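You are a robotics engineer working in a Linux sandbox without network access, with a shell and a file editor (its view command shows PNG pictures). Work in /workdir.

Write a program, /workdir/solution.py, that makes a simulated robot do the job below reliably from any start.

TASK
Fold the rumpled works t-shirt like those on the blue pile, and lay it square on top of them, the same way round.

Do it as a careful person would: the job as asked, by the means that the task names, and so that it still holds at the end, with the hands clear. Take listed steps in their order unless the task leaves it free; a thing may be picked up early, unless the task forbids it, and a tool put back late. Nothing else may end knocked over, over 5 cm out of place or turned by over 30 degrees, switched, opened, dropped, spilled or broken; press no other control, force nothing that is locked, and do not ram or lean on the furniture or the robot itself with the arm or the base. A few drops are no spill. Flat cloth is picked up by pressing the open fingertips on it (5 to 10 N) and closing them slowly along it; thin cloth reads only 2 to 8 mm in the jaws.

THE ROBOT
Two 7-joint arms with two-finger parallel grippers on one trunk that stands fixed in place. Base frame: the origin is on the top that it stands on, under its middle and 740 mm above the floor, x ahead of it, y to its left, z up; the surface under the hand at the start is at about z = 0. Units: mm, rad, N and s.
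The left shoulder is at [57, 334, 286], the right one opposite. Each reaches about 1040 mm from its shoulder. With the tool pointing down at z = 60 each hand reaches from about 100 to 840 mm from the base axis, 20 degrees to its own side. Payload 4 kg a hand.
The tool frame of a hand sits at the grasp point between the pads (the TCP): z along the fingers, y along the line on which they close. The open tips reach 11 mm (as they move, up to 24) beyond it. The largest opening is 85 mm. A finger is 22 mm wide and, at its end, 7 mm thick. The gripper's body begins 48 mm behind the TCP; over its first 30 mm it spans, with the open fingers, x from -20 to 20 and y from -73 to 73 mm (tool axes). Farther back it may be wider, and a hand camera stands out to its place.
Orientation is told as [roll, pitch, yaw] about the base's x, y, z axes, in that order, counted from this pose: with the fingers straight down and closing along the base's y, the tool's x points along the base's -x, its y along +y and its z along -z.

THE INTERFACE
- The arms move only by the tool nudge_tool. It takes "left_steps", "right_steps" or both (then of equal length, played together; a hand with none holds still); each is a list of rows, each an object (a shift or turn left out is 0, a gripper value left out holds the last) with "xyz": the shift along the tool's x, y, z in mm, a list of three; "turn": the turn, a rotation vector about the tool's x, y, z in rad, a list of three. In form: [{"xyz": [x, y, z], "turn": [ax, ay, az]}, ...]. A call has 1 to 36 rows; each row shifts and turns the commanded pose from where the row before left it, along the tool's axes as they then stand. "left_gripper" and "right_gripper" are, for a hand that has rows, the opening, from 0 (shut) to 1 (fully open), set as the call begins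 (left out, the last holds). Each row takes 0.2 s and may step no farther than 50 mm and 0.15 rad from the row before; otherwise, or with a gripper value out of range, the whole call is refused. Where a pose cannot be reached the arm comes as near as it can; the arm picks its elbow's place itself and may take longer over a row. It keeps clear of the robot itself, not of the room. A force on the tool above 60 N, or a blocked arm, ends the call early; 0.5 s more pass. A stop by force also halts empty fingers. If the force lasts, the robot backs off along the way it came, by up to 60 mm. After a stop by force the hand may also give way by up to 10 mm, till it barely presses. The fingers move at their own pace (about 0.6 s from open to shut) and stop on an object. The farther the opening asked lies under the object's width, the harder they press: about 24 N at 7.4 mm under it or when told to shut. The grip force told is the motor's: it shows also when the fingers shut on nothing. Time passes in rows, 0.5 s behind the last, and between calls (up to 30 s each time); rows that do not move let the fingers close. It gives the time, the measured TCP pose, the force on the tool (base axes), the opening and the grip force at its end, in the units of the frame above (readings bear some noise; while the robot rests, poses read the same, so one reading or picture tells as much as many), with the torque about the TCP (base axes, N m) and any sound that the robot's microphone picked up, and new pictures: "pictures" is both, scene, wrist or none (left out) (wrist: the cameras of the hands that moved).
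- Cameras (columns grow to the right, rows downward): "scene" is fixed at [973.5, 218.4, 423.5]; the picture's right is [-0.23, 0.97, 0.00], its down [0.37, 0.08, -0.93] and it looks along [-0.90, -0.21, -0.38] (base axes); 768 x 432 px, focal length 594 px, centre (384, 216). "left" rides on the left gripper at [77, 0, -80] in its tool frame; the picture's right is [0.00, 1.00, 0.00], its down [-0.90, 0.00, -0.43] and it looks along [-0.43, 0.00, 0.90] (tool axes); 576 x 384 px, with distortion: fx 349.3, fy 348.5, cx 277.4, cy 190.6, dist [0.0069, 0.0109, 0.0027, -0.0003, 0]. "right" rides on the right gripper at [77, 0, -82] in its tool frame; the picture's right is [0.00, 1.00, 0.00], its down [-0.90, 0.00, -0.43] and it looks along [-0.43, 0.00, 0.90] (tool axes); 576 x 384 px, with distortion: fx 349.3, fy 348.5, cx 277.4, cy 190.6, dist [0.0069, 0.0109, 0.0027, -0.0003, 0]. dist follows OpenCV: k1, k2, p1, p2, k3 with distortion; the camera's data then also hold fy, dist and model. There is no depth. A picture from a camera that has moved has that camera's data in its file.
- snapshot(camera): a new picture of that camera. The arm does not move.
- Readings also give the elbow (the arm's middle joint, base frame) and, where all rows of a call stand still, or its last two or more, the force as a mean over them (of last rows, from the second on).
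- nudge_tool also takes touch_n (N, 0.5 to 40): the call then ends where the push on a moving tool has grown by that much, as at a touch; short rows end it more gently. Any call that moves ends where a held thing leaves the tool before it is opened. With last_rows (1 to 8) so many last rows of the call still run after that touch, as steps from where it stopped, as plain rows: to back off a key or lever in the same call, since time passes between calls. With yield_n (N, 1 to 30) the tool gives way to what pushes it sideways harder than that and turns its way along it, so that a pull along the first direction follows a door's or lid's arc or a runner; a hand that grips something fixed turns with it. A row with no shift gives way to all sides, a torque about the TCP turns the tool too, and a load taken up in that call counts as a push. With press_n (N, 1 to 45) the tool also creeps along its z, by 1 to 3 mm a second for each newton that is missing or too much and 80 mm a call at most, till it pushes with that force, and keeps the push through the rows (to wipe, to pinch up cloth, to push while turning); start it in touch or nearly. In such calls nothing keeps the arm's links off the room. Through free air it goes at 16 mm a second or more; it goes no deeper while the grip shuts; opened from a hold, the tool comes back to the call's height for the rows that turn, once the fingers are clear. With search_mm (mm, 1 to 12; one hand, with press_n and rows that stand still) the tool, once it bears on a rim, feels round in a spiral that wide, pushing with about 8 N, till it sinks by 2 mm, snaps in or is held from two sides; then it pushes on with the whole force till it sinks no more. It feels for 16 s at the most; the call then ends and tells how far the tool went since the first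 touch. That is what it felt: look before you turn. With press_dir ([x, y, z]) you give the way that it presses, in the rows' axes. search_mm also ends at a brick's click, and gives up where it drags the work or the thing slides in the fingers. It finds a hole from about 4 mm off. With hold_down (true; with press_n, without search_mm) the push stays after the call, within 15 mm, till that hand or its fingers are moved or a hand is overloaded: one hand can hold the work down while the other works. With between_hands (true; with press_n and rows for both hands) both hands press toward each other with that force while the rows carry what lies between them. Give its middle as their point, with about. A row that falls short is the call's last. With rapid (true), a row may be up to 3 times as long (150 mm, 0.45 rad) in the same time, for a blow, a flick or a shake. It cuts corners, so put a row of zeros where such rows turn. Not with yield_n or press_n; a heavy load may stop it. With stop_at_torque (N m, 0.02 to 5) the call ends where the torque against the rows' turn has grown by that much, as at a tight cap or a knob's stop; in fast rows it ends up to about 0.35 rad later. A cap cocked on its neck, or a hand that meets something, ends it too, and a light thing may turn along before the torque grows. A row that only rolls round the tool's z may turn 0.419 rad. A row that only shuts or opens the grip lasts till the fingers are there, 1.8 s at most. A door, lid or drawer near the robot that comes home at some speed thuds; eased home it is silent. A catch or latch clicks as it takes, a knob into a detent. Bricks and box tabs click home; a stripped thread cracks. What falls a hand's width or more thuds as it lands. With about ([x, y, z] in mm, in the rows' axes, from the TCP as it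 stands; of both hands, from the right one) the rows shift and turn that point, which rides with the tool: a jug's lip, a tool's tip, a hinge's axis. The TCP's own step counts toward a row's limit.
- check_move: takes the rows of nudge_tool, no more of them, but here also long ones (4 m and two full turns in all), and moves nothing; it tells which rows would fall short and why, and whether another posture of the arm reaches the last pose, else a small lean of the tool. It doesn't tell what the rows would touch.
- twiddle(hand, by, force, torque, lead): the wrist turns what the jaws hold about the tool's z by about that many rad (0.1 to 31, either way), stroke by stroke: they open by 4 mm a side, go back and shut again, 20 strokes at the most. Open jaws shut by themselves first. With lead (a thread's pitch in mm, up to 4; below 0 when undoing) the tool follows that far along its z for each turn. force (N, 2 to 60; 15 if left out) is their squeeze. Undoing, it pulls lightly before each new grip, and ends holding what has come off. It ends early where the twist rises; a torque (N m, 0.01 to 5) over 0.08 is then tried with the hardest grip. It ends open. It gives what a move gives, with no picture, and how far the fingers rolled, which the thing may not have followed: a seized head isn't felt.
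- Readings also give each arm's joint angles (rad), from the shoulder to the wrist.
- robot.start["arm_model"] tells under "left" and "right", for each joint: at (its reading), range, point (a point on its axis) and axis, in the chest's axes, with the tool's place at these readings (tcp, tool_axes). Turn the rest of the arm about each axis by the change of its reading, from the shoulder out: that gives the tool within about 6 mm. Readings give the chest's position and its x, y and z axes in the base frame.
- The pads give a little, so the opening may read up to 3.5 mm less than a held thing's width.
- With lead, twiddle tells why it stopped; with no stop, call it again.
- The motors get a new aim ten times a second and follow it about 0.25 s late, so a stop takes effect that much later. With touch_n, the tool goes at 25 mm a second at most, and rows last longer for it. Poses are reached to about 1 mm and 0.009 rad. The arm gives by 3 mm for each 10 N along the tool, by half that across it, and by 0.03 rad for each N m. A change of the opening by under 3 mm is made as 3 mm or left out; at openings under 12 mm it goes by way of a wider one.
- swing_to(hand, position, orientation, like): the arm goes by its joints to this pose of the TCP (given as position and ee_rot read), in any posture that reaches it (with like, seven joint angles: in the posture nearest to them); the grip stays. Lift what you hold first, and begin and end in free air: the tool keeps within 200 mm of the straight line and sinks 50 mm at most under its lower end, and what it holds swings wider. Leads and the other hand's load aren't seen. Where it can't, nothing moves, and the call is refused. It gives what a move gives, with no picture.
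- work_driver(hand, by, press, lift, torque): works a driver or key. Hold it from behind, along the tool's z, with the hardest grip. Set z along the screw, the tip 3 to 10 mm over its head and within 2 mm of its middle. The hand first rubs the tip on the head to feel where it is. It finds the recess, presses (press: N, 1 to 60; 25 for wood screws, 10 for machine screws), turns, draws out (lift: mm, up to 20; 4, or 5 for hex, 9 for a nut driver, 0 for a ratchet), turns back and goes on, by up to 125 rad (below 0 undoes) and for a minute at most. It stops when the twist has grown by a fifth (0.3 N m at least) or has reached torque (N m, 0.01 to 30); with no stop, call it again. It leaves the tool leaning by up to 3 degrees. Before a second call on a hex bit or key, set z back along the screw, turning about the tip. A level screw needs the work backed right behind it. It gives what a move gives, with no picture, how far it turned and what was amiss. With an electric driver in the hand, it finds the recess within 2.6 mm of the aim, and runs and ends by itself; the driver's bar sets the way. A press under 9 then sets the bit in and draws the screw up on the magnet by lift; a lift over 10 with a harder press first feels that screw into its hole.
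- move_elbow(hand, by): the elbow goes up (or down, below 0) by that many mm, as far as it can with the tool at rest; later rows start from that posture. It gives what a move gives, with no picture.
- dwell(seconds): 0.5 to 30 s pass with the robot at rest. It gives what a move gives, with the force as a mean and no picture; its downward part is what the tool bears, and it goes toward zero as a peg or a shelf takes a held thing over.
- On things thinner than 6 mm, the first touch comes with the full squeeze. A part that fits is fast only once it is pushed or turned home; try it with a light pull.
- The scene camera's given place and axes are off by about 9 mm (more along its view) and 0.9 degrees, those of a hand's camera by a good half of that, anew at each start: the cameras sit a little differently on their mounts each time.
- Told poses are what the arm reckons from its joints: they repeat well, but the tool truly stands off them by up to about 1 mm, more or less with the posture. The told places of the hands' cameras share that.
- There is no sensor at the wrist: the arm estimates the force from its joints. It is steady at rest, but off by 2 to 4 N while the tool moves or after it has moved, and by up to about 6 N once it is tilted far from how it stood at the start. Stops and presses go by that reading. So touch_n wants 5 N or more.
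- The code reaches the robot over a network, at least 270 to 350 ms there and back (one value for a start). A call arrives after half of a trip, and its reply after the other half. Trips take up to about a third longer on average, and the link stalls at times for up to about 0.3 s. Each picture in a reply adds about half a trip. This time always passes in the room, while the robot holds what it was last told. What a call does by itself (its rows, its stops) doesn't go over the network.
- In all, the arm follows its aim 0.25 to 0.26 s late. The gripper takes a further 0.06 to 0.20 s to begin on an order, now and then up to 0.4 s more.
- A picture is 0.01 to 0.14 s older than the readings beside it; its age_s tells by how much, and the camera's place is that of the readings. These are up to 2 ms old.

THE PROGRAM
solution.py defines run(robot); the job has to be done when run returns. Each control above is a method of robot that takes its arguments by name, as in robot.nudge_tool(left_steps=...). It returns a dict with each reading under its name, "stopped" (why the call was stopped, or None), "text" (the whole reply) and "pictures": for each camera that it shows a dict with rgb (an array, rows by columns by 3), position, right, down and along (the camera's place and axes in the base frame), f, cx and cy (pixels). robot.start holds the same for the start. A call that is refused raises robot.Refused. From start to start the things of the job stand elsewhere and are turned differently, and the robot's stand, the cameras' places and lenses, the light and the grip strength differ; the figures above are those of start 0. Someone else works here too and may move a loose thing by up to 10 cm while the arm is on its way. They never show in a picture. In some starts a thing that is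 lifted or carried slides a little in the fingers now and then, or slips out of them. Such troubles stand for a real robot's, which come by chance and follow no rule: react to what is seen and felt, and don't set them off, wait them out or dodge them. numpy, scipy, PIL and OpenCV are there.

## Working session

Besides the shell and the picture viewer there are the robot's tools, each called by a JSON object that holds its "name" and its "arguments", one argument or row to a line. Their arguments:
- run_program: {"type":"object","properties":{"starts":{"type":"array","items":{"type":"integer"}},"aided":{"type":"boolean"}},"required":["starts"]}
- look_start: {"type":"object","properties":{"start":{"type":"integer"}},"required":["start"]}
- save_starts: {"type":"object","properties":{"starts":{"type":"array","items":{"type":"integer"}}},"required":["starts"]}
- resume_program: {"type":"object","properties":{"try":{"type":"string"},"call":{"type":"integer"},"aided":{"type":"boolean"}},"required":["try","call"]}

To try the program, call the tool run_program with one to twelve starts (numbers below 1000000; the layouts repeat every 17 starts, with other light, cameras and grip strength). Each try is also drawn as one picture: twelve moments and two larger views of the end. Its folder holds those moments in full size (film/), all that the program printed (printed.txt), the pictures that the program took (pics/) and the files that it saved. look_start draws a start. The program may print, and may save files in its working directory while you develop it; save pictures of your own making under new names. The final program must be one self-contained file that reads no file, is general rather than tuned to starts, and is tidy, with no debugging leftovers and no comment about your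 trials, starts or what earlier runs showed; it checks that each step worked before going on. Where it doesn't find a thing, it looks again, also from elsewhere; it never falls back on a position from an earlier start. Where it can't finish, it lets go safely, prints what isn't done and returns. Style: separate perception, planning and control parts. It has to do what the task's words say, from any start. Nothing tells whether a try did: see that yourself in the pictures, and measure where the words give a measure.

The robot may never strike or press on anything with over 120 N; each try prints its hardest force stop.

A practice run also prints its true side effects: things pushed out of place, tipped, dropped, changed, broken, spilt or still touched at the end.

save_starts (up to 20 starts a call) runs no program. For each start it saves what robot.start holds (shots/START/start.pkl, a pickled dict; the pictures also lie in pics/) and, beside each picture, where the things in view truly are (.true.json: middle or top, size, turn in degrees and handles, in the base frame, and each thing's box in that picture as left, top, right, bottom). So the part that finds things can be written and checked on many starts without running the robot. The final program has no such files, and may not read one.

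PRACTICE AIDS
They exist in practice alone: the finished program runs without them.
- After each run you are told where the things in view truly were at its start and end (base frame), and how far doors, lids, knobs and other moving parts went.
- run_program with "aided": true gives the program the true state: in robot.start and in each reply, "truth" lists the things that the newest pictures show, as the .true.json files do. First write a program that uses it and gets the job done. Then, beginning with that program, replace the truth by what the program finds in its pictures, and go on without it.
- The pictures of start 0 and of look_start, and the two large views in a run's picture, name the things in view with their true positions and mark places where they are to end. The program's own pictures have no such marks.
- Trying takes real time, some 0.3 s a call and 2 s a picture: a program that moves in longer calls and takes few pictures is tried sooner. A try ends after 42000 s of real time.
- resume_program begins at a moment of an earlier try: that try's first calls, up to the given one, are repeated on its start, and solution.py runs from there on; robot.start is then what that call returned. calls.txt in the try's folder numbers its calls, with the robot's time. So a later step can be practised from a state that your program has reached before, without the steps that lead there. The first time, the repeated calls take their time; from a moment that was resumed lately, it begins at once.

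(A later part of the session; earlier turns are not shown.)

```bash
cd /workdir && ls && python3 t_end2.py 050 050_start309 052 055 050_start312 056
```

```text
__pycache__
air.py
build.sh
close.py
dev.py
dry.py
dry2.py
ev.py
exp8.py
exp9.py
fin.py
flips.sh
hmap.py
kin.py
lib.py
mont.py
nth.sh
pics
replay.py
res.py
runs
shots
show.py
show.sh
sim2d.py
solution.py
solution_040.py
solution_050.py
src
src_037
src_040
src_046
src_050
start0
sum.sh
t2.py
t3.py
t4.py
t5.py
t6.py
t7.py
t_arm.py
t_ba.py
t_bulge.py
t_cal.py
t_col.py
t_col2.py
t_edge.py
t_end.py
t_end2.py
t_find.py
t_flap.py
t_hem.py
t_inner.py
t_neck.py
t_pat.py
t_pics.py
t_pinch.py
t_plan.py
t_sh.py
t_side.py
t_tips.py
t_wr.py
tmp
var.py
view.py
x1.py
x10.py
x11.py
x2.py
x3.py
x4.py
x5.py
x6.py
x7.py
x8.py
x9.py
050_start309  -3  -3  -5  -4  -6  -6  -9  -6  -3 |  -2  -3  -4 | collar +4 far +8 +0 +5
052_start309  -5  -3  -5  -4  -6  -6  -7  -6  -3 |  -2  -3  -2 | collar +6 far +10 +6 +5
055_start309  -1  +0  -1  +0  -2  -2  -5  -6  -3 |  -2  -1  -4 | collar +6 far +4 +0 +5
050_start312  -5  -4  -2  -5  -5  -6  -8  -5  -1 | +10  +6  -4 | collar +2 far +1 -5 +4
056_start312  +2  +7  +9  +3  -3  -5  -8  -7  -3 |  +2  +2  -2 | collar +9 far -8 -8 -1
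```

```bash
cd /workdir && cat solution_050.py
```

```text
"""Fold the rumpled t-shirt like those on the blue pile and lay it square on top of them.

1. The bunched neck is lifted off the hem.
2. The shirt is hung up by the corners of its hem and draped into a half fold, face down.
3. Its left side is turned over onto its back.
4. Hung up by that crease, it is draped on the pile, which brings the face up and turns
   the other side under.
5. It is patted smooth.

The hand cameras check each step before the next. Base frame throughout; mm, degrees, N and s.
"""
from dataclasses import dataclass
from itertools import combinations

import cv2
import numpy as np
from scipy.optimize import least_squares
from scipy.spatial.transform import Rotation

HANDS = ("left", "right")
SIDE = {"left": 1, "right": -1}
UP = np.array([0.0, 0.0, 1.0])

SHIRT_WIDTH = 492.0     # a works t-shirt spread flat, without its sleeves
SHIRT_LENGTH = 667.0
COLLAR_WIDTH = 134.0
FOLDED_THICKNESS = 20.0
EDGE_TOLERANCE = 25.0
STICKS_OUT = 15.0


class Unfinished(Exception):
    """The job cannot be carried on; the text says why."""


def unit(vector):
    return np.asarray(vector, float) / np.linalg.norm(vector)


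def bearing(vector):
    return float(np.degrees(np.arctan2(vector[1], vector[0])))


def direction(angle):
    return np.array([np.cos(np.radians(angle)), np.sin(np.radians(angle))])


def leftward(vector):
    return np.array([-vector[1], vector[0]])


def at_height(point, z):
    return np.array([point[0], point[1], z], float)


# ======================================================================================
# Perception
# ======================================================================================

CELL = 2.0
MAP_X = np.arange(50.0, 800.0, CELL)
MAP_Y = np.arange(-640.0, 800.0, CELL)
MAP = np.stack(np.meshgrid(MAP_X, MAP_Y, indexing="ij"), -1)
BLUE = 0.14
HEM_HEIGHT, SHEET_HEIGHT, BUNCH_HEIGHT, PILE_HEIGHT = 3.0, 10.0, 25.0, 30.0     # of their outlines, roughly


def map_points(cells):
    """Base x, y of map cells given as (column, row)."""
    cells = np.reshape(cells, (-1, 2))
    return np.c_[MAP_X[0] + CELL * cells[:, 1], MAP_Y[0] + CELL * cells[:, 0]]


def blueness(rgb):
    rgb = rgb.astype(np.float32)
    return (rgb[..., 2] - rgb[..., 0]) / (rgb[..., 2] + rgb[..., 0] + 20)


class View:
    """A picture of a hand camera, with the error of the camera's mount taken out."""

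    def __init__(self, picture, mount=np.zeros(6)):
        told = np.array([picture["right"], picture["down"], picture["along"]], float).T
        self.picture = picture
        self.axes = told @ Rotation.from_rotvec(mount[:3]).as_matrix()
        self.origin = np.asarray(picture["position"], float) + told @ mount[3:]

    def overhead(self, z):
        """The picture thrown onto the map at height z, and the cells that it truly shows."""
        picture = self.picture
        local = (np.dstack([MAP, np.full(MAP.shape[:2], z)]) - self.origin) @ self.axes
        depth = np.maximum(local[..., 2], 1.0)
        x, y = np.clip(local[..., 0] / depth, -2, 2), np.clip(local[..., 1] / depth, -2, 2)
        k1, k2, p1, p2, k3 = picture.get("dist", np.zeros(5))
        r = x * x + y * y
        gain = 1 + r * (k1 + r * (k2 + r * k3))
        column = picture["cx"] + picture["f"] * (x * gain + 2 * p1 * x * y + p2 * (r + 2 * x * x))
        row = picture["cy"] + picture.get("fy", picture["f"]) * (y * gain + p1 * (r + 2 * y * y) + 2 * p2 * x * y)
        rows, columns = picture["rgb"].shape[:2]
        fingers = (y > 0.13) & (np.abs(x) > 0.27)
        seen = (column > 1) & (column < columns - 2) & (row > 1) & (row < rows - 2) & (r < 1.2) & ~fingers
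        rgb = cv2.remap(picture["rgb"], column.astype(np.float32), row.astype(np.float32), cv2.INTER_LINEAR)
        return rgb, seen


def detail(rgb):
    """Fine structure of a picture, freed of grain and of the light's slow changes."""
    grey = np.log(rgb.astype(np.float32).mean(2) + 10)
    return cv2.GaussianBlur(grey, (0, 0), 1.2) - cv2.GaussianBlur(grey, (0, 0), 6)


def shared_marks(first, second):
    """Marks found in both of two overhead pictures: their places in each, and if they are on cloth."""
    grey = [np.clip(128 + 500 * detail(rgb), 0, 255).astype(np.uint8) for rgb, _ in (first, second)]
    common = cv2.erode((first[1] & second[1]).astype(np.uint8), np.ones((25, 25), np.uint8))
    marks = cv2.goodFeaturesToTrack(grey[0], 150, 0.01, 8, mask=common, blockSize=7)
    if marks is None:
        return np.zeros((0, 2)), np.zeros((0, 2)), np.zeros(0, bool)
    flow = dict(winSize=(21, 21), maxLevel=2)
    there, found, _ = cv2.calcOpticalFlowPyrLK(grey[0], grey[1], marks, None, **flow)
    back, returned, _ = cv2.calcOpticalFlowPyrLK(grey[1], grey[0], there, None, **flow)
    good = (found & returned).ravel().astype(bool) & (np.linalg.norm(back - marks, axis=2).ravel() < 0.5)
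    cloth = cv2.dilate((blueness(first[0]) > BLUE).astype(np.uint8), np.ones((31, 31), np.uint8))
    cells = marks[good, 0].astype(int)
    return map_points(marks[good]), map_points(there[good]), cloth[cells[:, 1], cells[:, 0]] > 0


def calibrate(pictures):
    """The turn and shift of a camera on its mount that make its pictures agree with each other."""
    mount = np.zeros(6)
    spread = np.array([0.008] * 3 + [5.0] * 3)
    for softness in (3.0, 1.0, 1.0):
        views = [View(picture, mount) for picture in pictures]
        maps = [view.overhead(10.0) for view in views]
        pairs = []
        for i, j in combinations(range(len(views)), 2):
            here, there, on_cloth = shared_marks(maps[i], maps[j])
            rays = [(np.c_[points, np.full(len(points), 10.0)] - views[k].origin) @ views[k].axes
                    for k, points in ((i, here), (j, there))]
            pairs.append((i, j, rays, np.where(on_cloth, 20.0, 0.0), np.where(on_cloth, 20.0, 0.5)))

        def misfit(scaled):
            tried = [View(picture, scaled * spread) for picture in pictures]
            errors = [scaled]
            for i, j, rays, height, leeway in pairs:
                slopes, hits = [], []
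                for view, local in zip((tried[i], tried[j]), rays):
                    ray = local @ view.axes.T
                    slopes.append(ray[:, :2] / ray[:, 2:])
                    hits.append(view.origin[:2] + slopes[-1] * (height - view.origin[2])[:, None])
                gap, parallax = hits[0] - hits[1], (slopes[0] - slopes[1]) * leeway[:, None]
                lift = (gap * parallax).sum(1) / (1 + (parallax ** 2).sum(1))
                errors += [(gap - parallax * lift[:, None]).ravel(), lift]
            return np.concatenate(errors)

        mount = least_squares(misfit, mount / spread, loss="cauchy", f_scale=softness).x * spread
    return mount


class Outline:
    """The border of a patch of blue cloth on the map."""

    def __init__(self, mask, seen, rgb):
        border = max(cv2.findContours(mask, cv2.RETR_EXTERNAL, cv2.CHAIN_APPROX_NONE)[0], key=len)
        self.rgb = rgb
        self.points = map_points(border)
        self.mask = cv2.fillPoly(np.zeros_like(mask), [border], 1) > 0
        self.area = self.mask.sum() * CELL ** 2
        self.middle = MAP[self.mask].mean(0)
        self.fullness = self.area / np.prod(cv2.minAreaRect(self.points.astype(np.float32))[1])
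        self.whole = bool(seen[cv2.dilate(mask, np.ones((5, 5), np.uint8)) > 0].all())
        inner = cv2.erode(self.mask.astype(np.uint8), np.ones((9, 9), np.uint8)) > 0
        red = rgb[..., 0].astype(float)
        white = MAP[inner & (blueness(rgb) < 1.5 * BLUE) & (red > 1.7 * np.median(red[self.mask]))]
        self.logo = white.mean(0) if len(white) > 200 else None


def find_outlines(view, z, without=None):
    """All patches of blue cloth large enough for a shirt, the largest first."""
    rgb, seen = view.overhead(z)
    blue = (blueness(cv2.GaussianBlur(rgb, (0, 0), 0.6)) > BLUE) & seen
    if without is not None:
        blue &= ~without
    count, labels, stats, _ = cv2.connectedComponentsWithStats(cv2.medianBlur(blue.astype(np.uint8), 3))
    large = [i for i in range(1, count) if stats[i, cv2.CC_STAT_AREA] * CELL ** 2 > 30000]
    return sorted((Outline((labels == i).astype(np.uint8), seen, rgb) for i in large), key=lambda o: -o.area)


def fit_line(points):
    """A point on the line through the points, its direction, and their scatter about it."""
    middle = points.mean(0)
    _, spread, axes = np.linalg.svd(points - middle, full_matrices=False)
    return middle, axes[0], spread[1] / np.sqrt(len(points))


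class Panel:
    """A folded shirt with its collar toward the robot, in its own axes: along it and across, to the left."""

    def __init__(self, outline, z):
        self.outline, self.z = outline, z
        self.axes = np.eye(2)
        for _ in range(3):
            along, across = self.local(outline.points).T
            far = across[along > along.max() - 50]
            rim = (along > along.max() - 50) & (np.abs(across - (far.min() + far.max()) / 2) < 0.38 * np.ptp(far))
            if rim.sum() < 10:
                raise Unfinished("the shirt shows no straight fold")
            line = fit_line(outline.points[rim])[1]
            self.axes = np.array([-leftward(line), line]) * np.sign(line[1])
        self.points = self.local(outline.points)
        self.heading = bearing(self.axes[0])
        self.fold = float(np.median(self.points[rim, 0]))
        self.collar = float(self.points[:, 0].min())
        self.length = self.fold - self.collar
        self.left, self.right = (self.edge(side, self.fold - 40, 15) for side in (1, -1))
        self.width = self.left - self.right
        slant = self.points @ (1, 0.25)     # least at the collar's right tip; the left one may lie rolled under
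        self.neck = float(self.points[slant < slant.min() + 3, 1].mean()) + COLLAR_WIDTH / 2

    def local(self, points):
        return np.asarray(points) @ self.axes.T

    def place(self, along, across):
        return np.array([along, across]) @ self.axes

    def edge(self, side, along, band=8.0):
        """How far the cloth reaches to the left (side 1) or right (-1), as a mean over a band."""
        reach = [np.max(side * self.points[np.abs(self.points[:, 0] - at) <= CELL, 1], initial=-np.inf)
                 for at in np.arange(along - band, along + band + 1, CELL)]
        if not np.isfinite(np.median(reach)):
            raise Unfinished("the shirt does not lie as a fold should")
        return side * float(np.median(reach))

    def reach(self, side):
        """How far the cloth reaches to one side of the neck, at places from the shoulder to the fold."""
        return np.array([side * (self.edge(side, along) - self.neck)
                         for along in np.arange(self.collar + 90, self.fold - 25, 20)])

    def footprint(self, margin):
        return cv2.distanceTransform((~self.outline.mask).astype(np.uint8), cv2.DIST_L2, 3) * CELL <= margin


def surface_height(main, others, outline):
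    """The height at which the pictures agree best on what lies within an outline."""
    region = cv2.erode(outline.mask.astype(np.uint8), np.ones((31, 31), np.uint8)) > 0
    heights = np.arange(9.0, 100.0, 3.0)
    agreement = []
    for z in heights:
        first = detail(main.overhead(z)[0])
        maps = [view.overhead(z) for view in others]
        agreement.append(sum(np.sum((first * detail(rgb))[region & seen]) for rgb, seen in maps))
    return float(heights[np.argmax(agreement)])


def find_pile(view, z):
    """The outline that is a square stack of folded shirts with the print up, or None."""
    stacks = [o for o in find_outlines(view, z) if o.fullness > 0.85 and o.logo is not None]
    return max(stacks, key=lambda o: o.fullness, default=None)


def find_sheet(outline, pile):
    """The shirt folded in half, as long as those on the pile and with its right side lying flat."""
    sheet = Panel(outline, SHEET_HEIGHT)
    if abs(sheet.length - pile.length - 5) > EDGE_TOLERANCE + 2 or abs(sheet.heading) > 12:
        raise Unfinished("the half fold is not square or not as long as the pile")
    if abs(sheet.neck - sheet.right - SHIRT_WIDTH / 2) > 45:
        raise Unfinished("the right side of the half fold does not lie flat")
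    return sheet


def side_is_open(sheet):
    return sheet.reach(1)[1:].min() > SHIRT_WIDTH / 2 - 45


def side_is_turned(sheet, pile):
    return np.abs(sheet.reach(1) - (pile.width / 2 - 20)).max() < 40


def find_stack(view, pile):
    """The outline of the pile with the shirt on top of it, or None if that isn't seen whole."""
    outlines = find_outlines(view, pile.z + FOLDED_THICKNESS)
    return next((o for o in outlines if o.whole and (o.mask & pile.outline.mask).any()), None)


def collar_is_tucked(stack, pile):
    """Whether the right half of the neck shows a ridge with a dark hollow before it."""
    shade = cv2.GaussianBlur(stack.rgb[..., 2].astype(np.float32), (0, 0), 1)
    along, across = np.moveaxis(pile.local(MAP) - (pile.collar, pile.local(stack.logo)[1]), -1, 0)
    neck = (along > 12) & (along < 50) & (across > -55) & (across < 0) & (blueness(stack.rgb) > BLUE)
    return np.max((np.roll(shade, -6, 0) - shade)[neck], initial=0) > 0.31 * np.median(shade[stack.mask])


def find_flaws(stack, pile):
    """What is amiss with the shirt on top of the stack, told from the pile as it was before."""
    along, across = pile.local(stack.points).T
    middle = (pile.left + pile.right) / 2
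    flaws = []
    if stack.logo is None or abs(pile.local(stack.logo)[1] - middle) > EDGE_TOLERANCE:
        flaws.append("its front does not show in the middle on top")
    elif collar_is_tucked(stack, pile):
        flaws.append("its collar is turned under")
    if pile.collar - along.min() > EDGE_TOLERANCE:
        flaws.append("its collar hangs over the pile")
    body = along > pile.collar + 50
    rims = {"left": (across - pile.left)[body], "right": (pile.right - across)[body], "far": along - pile.fold}
    for name, beyond in rims.items():
        if beyond.max() > EDGE_TOLERANCE:
            flaws.append(f"its {name} edge hangs over the pile by {beyond.max():.0f} mm")
        elif beyond.max() > -20 and beyond.max() - np.median(beyond[beyond > -20]) > STICKS_OUT:
            flaws.append(f"cloth sticks out of its {name} edge")
    return flaws


@dataclass
class Hem:
    corners: dict           # hand -> the corner on its side
    across: np.ndarray      # from the right corner to the left one


def square_corners(outline):
    """Corners of an outline where two straight edges meet about squarely: (place, its two edges, fault)."""
    points, reach = outline.points, 22
    found = []
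    for i in range(len(points)):
        ends = points[i - reach] - points[i], points[(i + reach) % len(points)] - points[i]
        if abs(ends[0] @ ends[1]) >= 0.5 * np.linalg.norm(ends[0]) * np.linalg.norm(ends[1]):
            continue
        lines = [fit_line(points[(i + sign * np.arange(4, reach + 1)) % len(points)]) for sign in (-1, 1)]
        edges = [line if line @ end > 0 else -line for (_, line, _), end in zip(lines, ends)]
< truncated lines 330-791 >
... cloth.
        """
        count = len(next(iter(rows.values())))
        first = mishaps = 0
        while first < count:
            part = {hand: poses[first:first + ROWS_PER_CALL] for hand, poses in rows.items()}
            self.send(part, opening, pictures and first + ROWS_PER_CALL >= count)
            arrived = self.follow(part)
            if not all(map(self.holding, keeping)):
                return False
            if arrived:
                first += ROWS_PER_CALL
                continue
            mishaps += 1
            if mishaps > 5 or "force" in (self.reply["stopped"] or ""):
                return False
            first = min(first + 1 + self.nearest_row(part), count - 1)
        return True

    def offsets(self, hand, poses):
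        place, turn = self.measured(hand)
        return np.linalg.norm(tool_centre(poses) - place, axis=1) + 60 * (rotation(poses).inv() * turn).magnitude()

    def nearest_row(self, rows):
        return int(np.argmin(sum(self.offsets(hand, poses) for hand, poses in rows.items())))

    def follow(self, rows, slack=9.0):
        """Note where the last call left the hands; True if that is at the end of its rows."""
        arrived = all(self.offsets(hand, poses)[-1] < slack for hand, poses in rows.items())
        for hand, poses in rows.items():
            self.pose[hand] = poses[-1 if arrived else self.nearest_row(rows)]
            if not arrived or self.reply["stopped"] or f"{hand} hand out of reach" in self.reply["text"]:
                self.commanded[hand] = self.measured(hand)
        return arrived

    def rows(self, paths, step, ramp, rest=0, starts=None):
        fine = {}
        for hand, path in paths.items():
            nodes = np.vstack([(starts or self.pose)[hand], path])
            fine[hand] = np.vstack([nodes[:1]] + [np.linspace(a, b, 5)[1:] for a, b in zip(nodes, nodes[1:])])
        return {hand: np.vstack([poses] + [poses[-1:]] * rest) for hand, poses in timed(fine, step, ramp).items()}

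    def move(self, paths, step=48.0, ramp=1, rest=0, **how):
        """Go through lists of poses, of equal length for both hands, and rest for some rows."""
        return self.play(self.rows(paths, step, ramp, rest), **how)

    def travel(self, targets, **how):
        """Take empty hands to poses, one after the other; one that cannot swing there goes straight and high."""
        for hand, target in targets.items():
            try:
                self.swing(hand, target)
            except self.robot.Refused:
                via = np.linspace(self.pose[hand], target, 6)[1:]
                via[:-1, 2] = np.maximum(via[:-1, 2], 160)
                self.move({hand: via})
        if not self.move({hand: [target] for hand, target in targets.items()}, rest=1, **how):
            raise Unfinished("an arm was held up on its way")

    def carry(self, paths, **how):
        """Lead held cloth through poses, easing in and out so that it swings little."""
        return self.move(paths, step=45, ramp=3, **how)

    def holding(self, hand, least=EMPTY):
        return least < self.reply[hand + "_grip_width"] < 25

    def press(self, paths, step=48.0, ramp=3, opening=None):
        """Like a move, but against the cloth: the arms give a little, and that is not made up for."""
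        rows = self.rows(paths, step, ramp)
        self.send(rows, opening)
        self.follow(rows, slack=np.inf)
        return not self.reply["stopped"]

    def pinch(self, grips):
        """From above the grips: go down, shut, and tell whether every hand has cloth."""
        down = {hand: [grip.pose(hand)] for hand, grip in grips.items()}
        shut = {hand: [grip.shut(hand)] for hand, grip in grips.items()}
        return (self.press(down, opening={hand: grip.opening for hand, grip in grips.items()})
                and self.press(down, ramp=1, opening=dict.fromkeys(grips, 18))
                and self.press(shut, ramp=1, opening=dict.fromkeys(grips, 0))
                and all(self.holding(hand, grip.least) for hand, grip in grips.items()))

    def try_hold(self, grips):
        """Lift a pinch a little, so that only what is truly held stays in the jaws; let go if that is too little."""
        self.carry({hand: [raised(self.pose[hand], 30)] for hand in grips})
        if all(self.holding(hand, grip.least) for hand, grip in grips.items()):
            return True
        self.carry({hand: [raised(self.pose[hand], -26)] for hand in grips})
        self.release(grips)
        return False

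    def pat(self, hand, pats, clear=50.0):
        """Press the open fingertips down at one place after another, and lift them clear in between."""
        self.travel({hand: pats[0].above(hand, 2 * clear)}, opening={hand: pats[0].opening})
        for pat in pats:
            pose = pat.pose(hand)
            if not self.press({hand: [raised(self.pose[hand], clear), raised(pose, clear), pose]}):
                break
        self.move({hand: [raised(self.pose[hand], 2 * clear)]}, ramp=3)

    def release(self, hands, away=(0.0, 0.0), rise=0.0):
        """Open a little, draw the fingers out of the cloth and go up."""
        opened = {hand: raised(self.pose[hand], rise) for hand in hands}
        rows = self.rows(plan_withdrawal(opened, away), step=40, ramp=3, starts=opened)
        self.play({hand: np.vstack([opened[hand]] * 2 + [rows[hand]]) for hand in hands},
                  opening=dict.fromkeys(hands, 30))

    def let_go(self):
        """Put down what is still held, and leave the hands open and clear of everything."""
        held = [hand for hand in self.pose if self.holding(hand)]
        if held:
            self.carry({hand: [raised(self.pose[hand], min(0, 80 - self.pose[hand][2]))] for hand in held})
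            self.release(held)
        if self.pose:
            clear = {hand: [raised(pose, max(0, 200 - pose[2]))] for hand, pose in self.pose.items()}
            self.move(clear, opening=dict.fromkeys(clear, FULL_OPENING))


# ======================================================================================
# The job
# ======================================================================================

ATTEMPTS = 3
OPEN = dict.fromkeys(HANDS, FULL_OPENING)
SURVEY_Y = {"left": 360.0, "right": -80.0}
SURVEY = ((400, 470, 270, 0), (540, 470, 180, CAMERA_TILT), (400, 470, 90, 0), (340, 685, 180, 0))  # x, z, yaw, tilt
SEARCH = {"left": ((430, 450), (430, 600), (520, 300), (330, 300)),     # places to look at on each hand's side
          "right": ((400, 0), (400, -200), (520, -80), (330, -80))}
ASIDE = ((0, 0), (0, 0), (50, -60), (-30, 60))      # shifts of the camera, look after look


class Job:
    def __init__(self, robot):
        self.arms = Arms(robot)
        self.mount = {}
        self.pile = None
        self.shirt_middle = np.array(SEARCH["right"][0], float)

    def view(self, hand):
        return View(self.arms.reply["pictures"][hand], self.mount[hand])

    def survey(self):
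        """Look round with both hands, set their cameras right and find the pile."""
        pictures = {hand: [self.arms.reply["pictures"][hand]] for hand in HANDS}
        for hand in HANDS:
            self.arms.swing(hand, pose_at([400, 330 * SIDE[hand]], 400 - TIP))
        for x, z, yaw, tilt in SURVEY:
            poses = {hand: [camera_pose(np.array([x, SURVEY_Y[hand], z]), yaw, tilt)] for hand in HANDS}
            self.arms.move(poses, rest=1, opening=OPEN, pictures=True)
            for hand in HANDS:
                pictures[hand].append(self.arms.reply["pictures"][hand])
        self.mount = {hand: calibrate(pictures[hand]) for hand in HANDS}
        outline = find_pile(self.view("left"), PILE_HEIGHT)
        for elsewhere in SEARCH["left"]:
            self.arms.travel({"left": viewpoint(elsewhere if outline is None else outline.middle)}, pictures=True)
            outline = find_pile(self.view("left"), PILE_HEIGHT)
            if outline is not None and outline.whole:
                others = [View(picture, self.mount["left"]) for picture in pictures["left"][1:]]
                z = surface_height(self.view("left"), others, outline)
                self.pile = Panel(find_pile(self.view("left"), z) or outline, z)
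                return
        raise Unfinished("the pile of folded shirts was not found")

    def cloth_on_table(self, z):
        outlines = find_outlines(self.view("right"), z, without=self.pile.footprint(12))
        return outlines[0] if outlines else None

    def seek(self, z, make_out):
        """Look at the shirt, also from elsewhere, till it can be made out; the pile is measured anew meanwhile."""
        trouble = Unfinished("the shirt was not found")
        for aside, elsewhere in zip(ASIDE, SEARCH["right"][1:] + SEARCH["right"][:1]):
            above = {"left": viewpoint(self.pile.outline.middle), "right": viewpoint(self.shirt_middle + aside)}
            self.arms.travel(above, opening=OPEN, pictures=True)
            pile = find_pile(self.view("left"), self.pile.z)
            if pile is not None and pile.whole:
                self.pile = Panel(pile, self.pile.z)
            outline = self.cloth_on_table(z)
            if outline is None:
                self.shirt_middle = np.array(elsewhere, float)
                continue
            self.shirt_middle = (outline.points.min(0) + outline.points.max(0)) / 2
            if outline.whole or aside == ASIDE[-1]:
                try:
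                    return make_out(outline)
                except Unfinished as failure:
                    trouble = failure
        raise trouble

    def seek_sheet(self):
        return self.seek(SHEET_HEIGHT, lambda outline: find_sheet(outline, self.pile))

    def take(self, grips, outline, z, height=100):
        """Pinch the cloth; False, with the hands open, if it has been moved or a hand came up empty."""
        above = {hand: grips[hand].above(hand, height) for hand in reversed(HANDS) if hand in grips}
        self.arms.travel(above, opening=dict.fromkeys(grips, FULL_OPENING), pictures=True)
        if not all(still_there(self.view(hand), outline, grip.point, z) for hand, grip in grips.items()):
            return False
        if self.arms.pinch(grips):
            return True
        self.arms.release(grips)
        return False

    def lay(self, lay):
        """Hang the pinched sheet up and lay it down; False if a hand lost it on the way up and it was put back."""
        hands = list(lay.down[0])
        back = {hand: raised(self.arms.pose[hand], 15)[None] for hand in hands}
        for stage in lay.lift:
            held = self.arms.carry(stage, rest=3 if stage is lay.lift[-1] else 0, keeping=hands)
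            done = 1 + self.arms.nearest_row(stage)
            back = {hand: np.vstack([stage[hand][:done][::-1], back[hand]]) for hand in hands}
            if not held:
                self.arms.carry(back)
                self.arms.release(hands)
                return False
        for stage in lay.down:
            if not self.arms.carry(stage):
                raise Unfinished("an arm was held up while it laid the shirt down")
        self.arms.release(hands, lay.away, lay.rise)
        return True

    def fold_in_half(self):
        """Free the hem, hang the shirt up by it and drape it; gives the half fold as it then lies."""
        for _ in range(2 * ATTEMPTS):
            outline, hem = self.seek(HEM_HEIGHT, lambda seen: (seen, find_hem(seen)))
            bunch = self.cloth_on_table(BUNCH_HEIGHT) or outline
            rim = find_neck(bunch, hem)
            if rim is not None:
                grips = neck_grip(rim, hem)
                lay = plan_neck(grips["right"], hem)
                if self.take(grips, bunch, BUNCH_HEIGHT, height=160):
                    self.lay(lay)
                continue
            grips = hem_grips(hem)
            lay = plan_half_fold(grips, self.pile)
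            if self.take(grips, outline, HEM_HEIGHT) and self.lay(lay):
                self.shirt_middle = np.mean([path[-1, :2] for path in lay.down[-1].values()], axis=0) + [100, 0]
                try:
                    return self.seek_sheet()
                except Unfinished as trouble:
                    print(f"Hanging the shirt up anew: {trouble}.")
        raise Unfinished("the shirt could not be folded in half")

    def fold_first_side(self, sheet):
        """Turn the left side over; gives the sheet as it then lies."""
        for _ in range(ATTEMPTS):
            if not side_is_open(sheet):
                break
            grips = side_grips(sheet, self.pile)
            lay = plan_first_side(sheet, grips, self.pile)
            if self.take(grips, sheet.outline, sheet.z):
                self.lay(lay)
            sheet = self.seek_sheet()
            if side_is_turned(sheet, self.pile):
                return sheet
        raise Unfinished("the first side could not be turned over straight")

    def lay_on_pile(self, sheet):
        """Pinch the crease, deeper if its inner layers were missed, and drape the shirt on the pile."""
        for deeper, least in ((0, ALL_LAYERS), (10, ALL_LAYERS), (20, EMPTY), (20, EMPTY)):
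            grips = crease_grips(sheet, self.pile, deeper, least)
            lay = plan_last_drape(sheet, grips, self.pile)
            if self.take(grips, sheet.outline, sheet.z) and self.arms.try_hold(grips) and self.lay(lay):
                return
            sheet = self.seek_sheet()
        raise Unfinished("the shirt could not be lifted onto the pile")

    def seek_stack(self):
        """See that the shirt has left the table; gives the outline of the pile with the shirt on top."""
        for aside in ASIDE[1:]:
            above = {"right": viewpoint(self.shirt_middle), "left": viewpoint(self.pile.outline.middle + aside)}
            self.arms.travel(above, opening=OPEN, pictures=True)
            if self.cloth_on_table(SHEET_HEIGHT) is not None:
                raise Unfinished("the shirt lies beside the pile")
            stack = find_stack(self.view("left"), self.pile)
            if stack is not None:
                return stack
        raise Unfinished("the shirt was laid on the pile, but could not be seen whole there")

    def smooth(self):
        self.arms.pat("left", plan_pats(self.seek_stack(), self.pile))

    def inspect(self):
        flaws = find_flaws(self.seek_stack(), self.pile)
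        if flaws:
            raise Unfinished("the shirt lies on the pile, but " + ", and ".join(flaws))

    def do(self):
        self.survey()
        self.lay_on_pile(self.fold_first_side(self.fold_in_half()))
        self.smooth()
        self.inspect()


def run(robot):
    job = Job(robot)
    try:
        job.do()
        print("Done: the shirt lies folded on the pile.")
    except (Unfinished, robot.Refused) as trouble:
        print(f"Not done: the shirt is not neatly folded on the pile; {trouble}.")
        job.arms.let_go()
```

View /workdir/tmp/m.png

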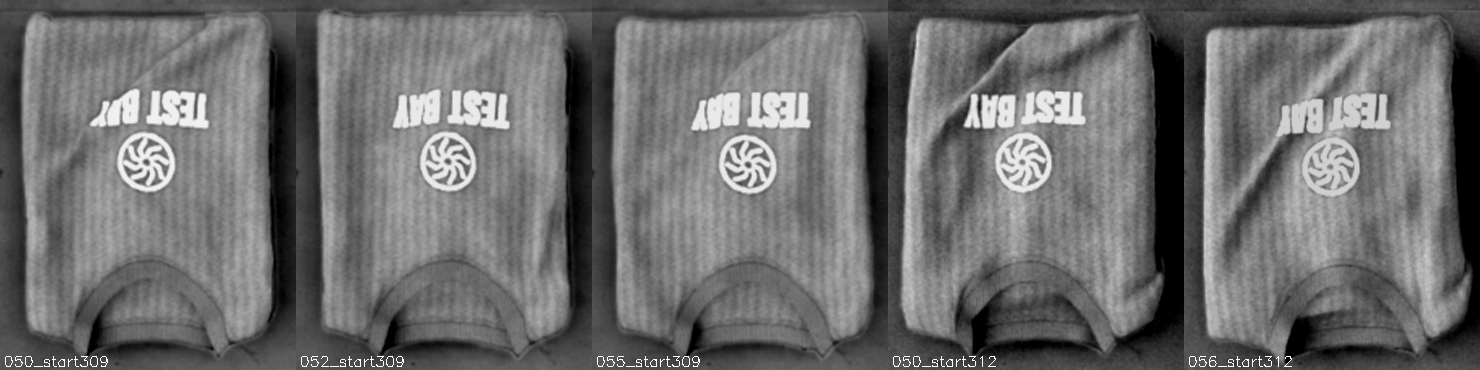

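```bash
cd /workdir && sed -n 328,600p solution_050.py
```

```text
        lines = [fit_line(points[(i + sign * np.arange(4, reach + 1)) % len(points)]) for sign in (-1, 1)]
        edges = [line if line @ end > 0 else -line for (_, line, _), end in zip(lines, ends)]
        if abs(edges[0] @ edges[1]) > 0.55:
            continue
        place = lines[0][0] + edges[0] * np.linalg.solve(np.array(edges).T, lines[1][0] - lines[0][0])[0]
        inside = np.round((place + 12 * (edges[0] + edges[1]) - MAP[0, 0]) / CELL).astype(int)
        inside = np.clip(inside, 0, np.array(MAP.shape[:2]) - 1)
        if np.linalg.norm(place - points[i]) < 8 and outline.mask[tuple(inside)]:
            found.append((place, edges, lines[0][2] + lines[1][2] + 4 * abs(edges[0] @ edges[1])))
    corners = []
    for corner in sorted(found, key=lambda c: c[2]):
        if all(np.linalg.norm(corner[0] - other[0]) > 25 for other in corners):
            corners.append(corner)
    return corners


def find_hem(outline):
    """The hem: two square corners a shirt's width apart whose edges point at each other."""
    best, least = None, 12.0
    for pair in combinations(square_corners(outline), 2):
        left, right = sorted(pair, key=lambda corner: -corner[0][1])
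        width = np.linalg.norm(left[0] - right[0])
        across = (left[0] - right[0]) / width
        away = -leftward(across)
        fault = abs(width - SHIRT_WIDTH) / 10 + left[2] + right[2]
        for hand, (_, edges, _) in (("left", left), ("right", right)):
            rim, seam = sorted(edges, key=lambda edge: SIDE[hand] * edge @ across)
            fault += 6 * np.linalg.norm(SIDE[hand] * rim + across) + 3 * np.linalg.norm(seam - away)
        if fault < least:
            best, least = Hem({"left": left[0], "right": right[0]}, across), fault
    if best is None:
        raise Unfinished("the corners of the hem do not show")
    return best


def find_neck(outline, hem):
    """The left rim of the bunch that lies out over the hem, a little in from its tip; None if the hem is free."""
    beyond = (outline.points - hem.corners["left"]) @ leftward(hem.across)
    if beyond.max() < 35:
        return None
    rim = outline.points[np.abs(beyond - max(beyond.max() - 50, 20)) < 6]
    return rim[np.argmax(rim @ hem.across)]


def still_there(view, outline, point, z):
    """Whether a close picture shows the cloth round a point where the outline has it."""
    rgb, seen = view.overhead(z)
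    blue = blueness(rgb) > BLUE
    lit = rgb.mean(2) > 0.6 * np.median(rgb.mean(2)[seen])
    depth = [cv2.distanceTransform(m.astype(np.uint8), cv2.DIST_L2, 3) * CELL for m in (outline.mask, ~outline.mask)]
    close = seen & (np.linalg.norm(MAP - point, axis=2) < 70)
    wrong = (blue & (depth[1] > 14)) | (~blue & lit & (depth[0] > 14))
    return np.sum(wrong & close) < 0.06 * max(close.sum(), 1)


# ======================================================================================
# Planning
#
# A pose is (x, y, z, yaw, pitch, twist). Its place is that of the tip: the point beyond the
# fingers at which held cloth has bent away from them. Pitch leans the fingers along their
# closing line, toward yaw + 90; twist leans them about that line, toward yaw.
# ======================================================================================

TIP = 38.0
FINGERS_DOWN = Rotation.from_matrix(np.diag([-1.0, 1.0, -1.0]))
SHOULDER = {hand: np.array([57.0, 334.0 * SIDE[hand], 286.0]) for hand in HANDS}
UPPER_ARM, FOREARM, WRIST_TO_TIP = 421.0, 314.0, 309.0 + TIP
CAMERA_PLACE, CAMERA_TILT = np.array([77.0, 0.0, -81.0 - TIP]), 25.5

HANDS_APART = 168.0     # room for a camera between two hands
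ARMS_APART = 175.0      # room between the middles of their links
BEND = 15.0             # a fold takes up this much cloth
SLEEVE = 125.0          # a sleeve hangs less than this far under the shirt's side
UNROLLS = {"left": 11.0, "right": 33.0}     # a crease that has been hung up comes to lie this much farther out
EMPTY = 0.8             # jaws that read less than this have shut on nothing
ALL_LAYERS = 5.4        # jaws that read more than this have the inner layers of a crease too


def rotation(poses):
    return Rotation.from_euler("ZXY", np.asarray(poses)[..., 3:] * [1, 1, -1], degrees=True) * FINGERS_DOWN


def tool_centre(poses):
    return np.asarray(poses)[..., :3] - TIP * pointing(poses)


def pose_at(point, z, yaw=180.0):
    return np.array([point[0], point[1], z, yaw, 0.0, 0.0])


def raised(pose, by):
    return pose + np.r_[UP * by, 0, 0, 0]


def camera_pose(place, yaw=180.0, tilt=0.0):
    """The pose that puts the hand's camera at a place, looking down; tilt turns its view toward the fingers."""
    angles = [yaw, 0.0, tilt - CAMERA_TILT]
    return np.r_[place - rotation(np.r_[0, 0, 0, angles]).apply(CAMERA_PLACE), angles]


def viewpoint(middle, height=670.0):
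    """A pose from which a shirt shows whole, clear of the fingers, with the wrist clear of the trunk."""
    aim = middle[0] - 105
    x = max(aim, 320.0)
    return camera_pose(np.array([x, middle[1], height]), tilt=np.degrees(np.arctan2(x - aim, height)))


def pointing(poses):
    yaw, pitch, twist = np.radians(np.asarray(poses)[..., 3:]).T
    ahead, aside = np.sin(twist), np.cos(twist) * np.sin(pitch)
    return np.stack([ahead * np.cos(yaw) - aside * np.sin(yaw), ahead * np.sin(yaw) + aside * np.cos(yaw),
                     -np.cos(twist) * np.cos(pitch)], -1)


def strain(hand, poses, leeway=0.0):
    """By how much poses overstretch the arm, fold it too tightly or overbend its wrist."""
    fingers = pointing(poses)
    wrist = np.asarray(poses)[..., :3] - WRIST_TO_TIP * fingers - SHOULDER[hand]
    span = np.linalg.norm(wrist, axis=-1)
    relief = np.arccos(np.clip((span ** 2 + FOREARM ** 2 - UPPER_ARM ** 2) / (2 * span * FOREARM), -1, 1))
    bend = np.arccos(np.clip((wrist * fingers).sum(-1) / span, -1, 1)) - relief
    return np.maximum(np.abs(span - 498) - 214 - leeway, 0) + 200 * np.maximum(bend - 1.75, 0)


def posture(hand, pose):
    """Joint angles, roughly, that reach a pose with the elbow up and no joint near its end."""
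    wrist = pose[:3] - WRIST_TO_TIP * pointing(pose) - SHOULDER[hand]
    span = min(np.linalg.norm(wrist), UPPER_ARM + FOREARM - 1)
    turn = -SIDE[hand] * np.radians(bearing(wrist))
    lift = np.arccos((span ** 2 + UPPER_ARM ** 2 - FOREARM ** 2) / (2 * span * UPPER_ARM))
    lean = np.arctan2(np.hypot(*wrist[:2]), wrist[2]) - lift
    elbow = np.arccos((span ** 2 - UPPER_ARM ** 2 - FOREARM ** 2) / (2 * UPPER_ARM * FOREARM))
    roll = -SIDE[hand] * np.radians(pose[3] - 180) - turn
    return np.clip([turn, lean, 0, elbow, 0, min(np.pi - lean - elbow, 1.9), roll], -3, 3).tolist()


def arm_points(hand, poses):
    """Points along the arm and the hand for each pose, with the elbow up."""
    wrist = poses[:, :3] - WRIST_TO_TIP * pointing(poses)
    span = np.linalg.norm(wrist - SHOULDER[hand], axis=1)[:, None]
    out = (wrist - SHOULDER[hand]) / span
    up = (UP - out * out[:, 2:]) / np.sqrt(1 - out[:, 2:] ** 2)
    along = np.minimum((span ** 2 + UPPER_ARM ** 2 - FOREARM ** 2) / (2 * span), UPPER_ARM)
    elbow = SHOULDER[hand] + out * along + up * np.sqrt(UPPER_ARM ** 2 - along ** 2)
    joints = [SHOULDER[hand] + 0 * wrist, elbow, wrist, tool_centre(poses)]
    return np.concatenate([np.linspace(a, b, 6, endpoint=False) for a, b in zip(joints, joints[1:])])


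def crowding(paths):
    """By how much the arms come too near each other, pose by pose."""
    left, right = (arm_points(hand, paths[hand]) for hand in HANDS)
    return np.maximum(ARMS_APART - np.sqrt(((left[:, None] - right) ** 2).sum(-1).min((0, 1))), 0)


def routes(starts, tips, yaw, pitch):
    """Poses through each hand's tips, in step with the other's, that end at a given yaw and pitch.

    The hands lean smoothly, and no more than the reach of their arms and the room between them need.
    """
    corners = np.array([np.vstack([starts[hand][:3], tips[hand]]) for hand in tips]).swapaxes(0, 1)
    places = np.concatenate([np.linspace(a, b, 2 + int(np.linalg.norm(b - a, axis=1).max() / 50))[1:]
                             for a, b in zip(corners, corners[1:])])
    legs = np.linalg.norm(np.diff(np.concatenate([corners[:1], places]), axis=0), axis=2).max(1) + 5
    turned = np.minimum(np.cumsum(legs) / min(legs.sum(), 500), 1)
    upright = {hand: np.c_[places[:, i], starts[hand][3] + (yaw[hand] - starts[hand][3]) * turned]
               for i, hand in enumerate(tips)}

    def paths(leans):
        return {hand: np.c_[upright[hand], lean] for hand, lean in zip(tips, leans.reshape(len(tips), -1, 2))}

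    def misfit(leans, together):
        tried = paths(leans)
        errors = [crowding(tried) / 5] if together else []
        for hand, poses in tried.items():
            change = np.diff(np.vstack([starts[hand][4:], poses[:, 4:]]), axis=0) * np.sqrt(50 / legs)[:, None]
            errors += [poses[:, 4] / 45, poses[:, 5] / 12, change.ravel() / 5, strain(hand, poses) / 2,
                       (poses[-1:, 4] - pitch[hand]) / 4]
        return np.concatenate(errors)

    guess = []
    for hand, poses in upright.items():
        sideways = ((poses[:, :2] - SHOULDER[hand][:2]) * direction(poses[:, 3] + 90).T).sum(1)
        guess.append(np.c_[np.degrees(np.arctan2(sideways, 400)), np.zeros(len(poses))])
    leans = np.ravel(guess)
    for together in (False, True)[:len(tips)]:
        leans = least_squares(misfit, leans + 1, args=(together,), ftol=1e-3, max_nfev=60).x
    return paths(leans)


def timed(paths, step, ramp):
    """Paths of equal length, cut into rows of 0.2 s that ease in and out and keep within a row's limits."""
    needs = []
    for path in paths.values():
        turns = rotation(path)
        needs += [np.linalg.norm(np.diff(path[:, :3], axis=0), axis=1) / step,
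                  np.linalg.norm(np.diff(tool_centre(path), axis=0), axis=1) / 48.5,
                  (turns[:-1].inv() * turns[1:]).magnitude() / 0.143]
    clock = np.r_[0, np.cumsum(np.max(needs, axis=0) + 1e-6)]
    speeds = np.zeros(0)
    while speeds.sum() < clock[-1]:
        row = np.arange(1, len(speeds) + 2)
        speeds = np.minimum(1, np.minimum(row, row[::-1]) / ramp)
    times = np.cumsum(speeds) / speeds.sum() * clock[-1]
    return {hand: np.array([np.interp(times, clock, column) for column in path.T]).T for hand, path in paths.items()}


def finger_reach(opening):
    """How far the ends of the fingers lie beyond the tool's centre."""
    return float(np.interp(opening, [0, 16, 30, 43, 50, 60, 70, 85], [24, 23.8, 23, 21.5, 20.3, 18.3, 15.8, 11]))


@dataclass
class Grip:
    """A pinch: the open fingers press on the cloth and rise as they shut, so that they stay at its level."""
    point: np.ndarray
    yaw: float
    opening: float
    level: float
    rises: bool = True
    pitch: float = 0.0
    least: float = EMPTY    # the jaws read more than this when they hold all that they should

    def pose(self, hand):
        for twist in sorted(range(-36, 37, 2), key=abs):
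            pose = np.r_[self.point + direction(self.yaw) * np.clip(twist / 2, -6, 6),
                         self.level + 11 * abs(np.sin(np.radians(twist))), self.yaw, self.pitch, twist]
            pose[:3] += (TIP - finger_reach(self.opening)) * pointing(pose)
            if not strain(hand, pose, leeway=10):
                return pose
        raise Unfinished(f"the {hand} hand cannot reach its place on the shirt")

    def above(self, hand, height):
        pose = raised(self.pose(hand), height)
        return routes({hand: pose}, {hand: pose[:3]}, {hand: pose[3]}, {hand: self.pitch})[hand][-1]

    def shut(self, hand):
        pose = self.pose(hand)
        return pose - np.r_[pointing(pose) * (22.3 - finger_reach(self.opening) if self.rises else 1), 0, 0, 0]


def level_for(plies):
    """The height to send the fingertips to, so that they press on so many plies with 5 to 10 N."""
    return 0.9 * plies - 1.1


def neck_grip(rim, hem):
    return {"right": Grip(rim - 35 * hem.across, 90 + bearing(hem.across), 85, 19, rises=False)}


def hem_grips(hem):
    away = -leftward(hem.across)
    return {hand: Grip(hem.corners[hand] - SIDE[hand] * 17 * hem.across + 14 * away,
                       180 - SIDE[hand] * 90 + bearing(away), 50, level_for(2)) for hand in HANDS}


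def hem_along(sheet, pile):
    """Where the hem lies on the half fold: as far from the fold as the hands laid it."""
    return sheet.fold - (SHIRT_LENGTH - folded_size(pile)[0])


def side_grips(sheet, pile):
    """At the left side of the half fold, by the fold and by the sleeve; the outer fingers scoop along the table."""
    near = np.clip(hem_along(sheet, pile) + 97, sheet.collar + 140, sheet.collar + 163)
    along = {"right": min(near, sheet.fold - 26 - HANDS_APART), "left": sheet.fold - 26}
    inner = min(sheet.neck + SHIRT_WIDTH / 2, sheet.left + 5, sheet.edge(1, along["right"]) + 5) - 42
    grips = {}
    for hand, pitch in (("left", 4), ("right", 8)):
        opening = float(np.clip(sheet.edge(1, along[hand]) + 12 - inner, 56, 85))
        point = sheet.place(along[hand], inner + opening / 2)
        grips[hand] = Grip(point, 180 + sheet.heading, opening, level_for(4), pitch=pitch)
    return grips
```

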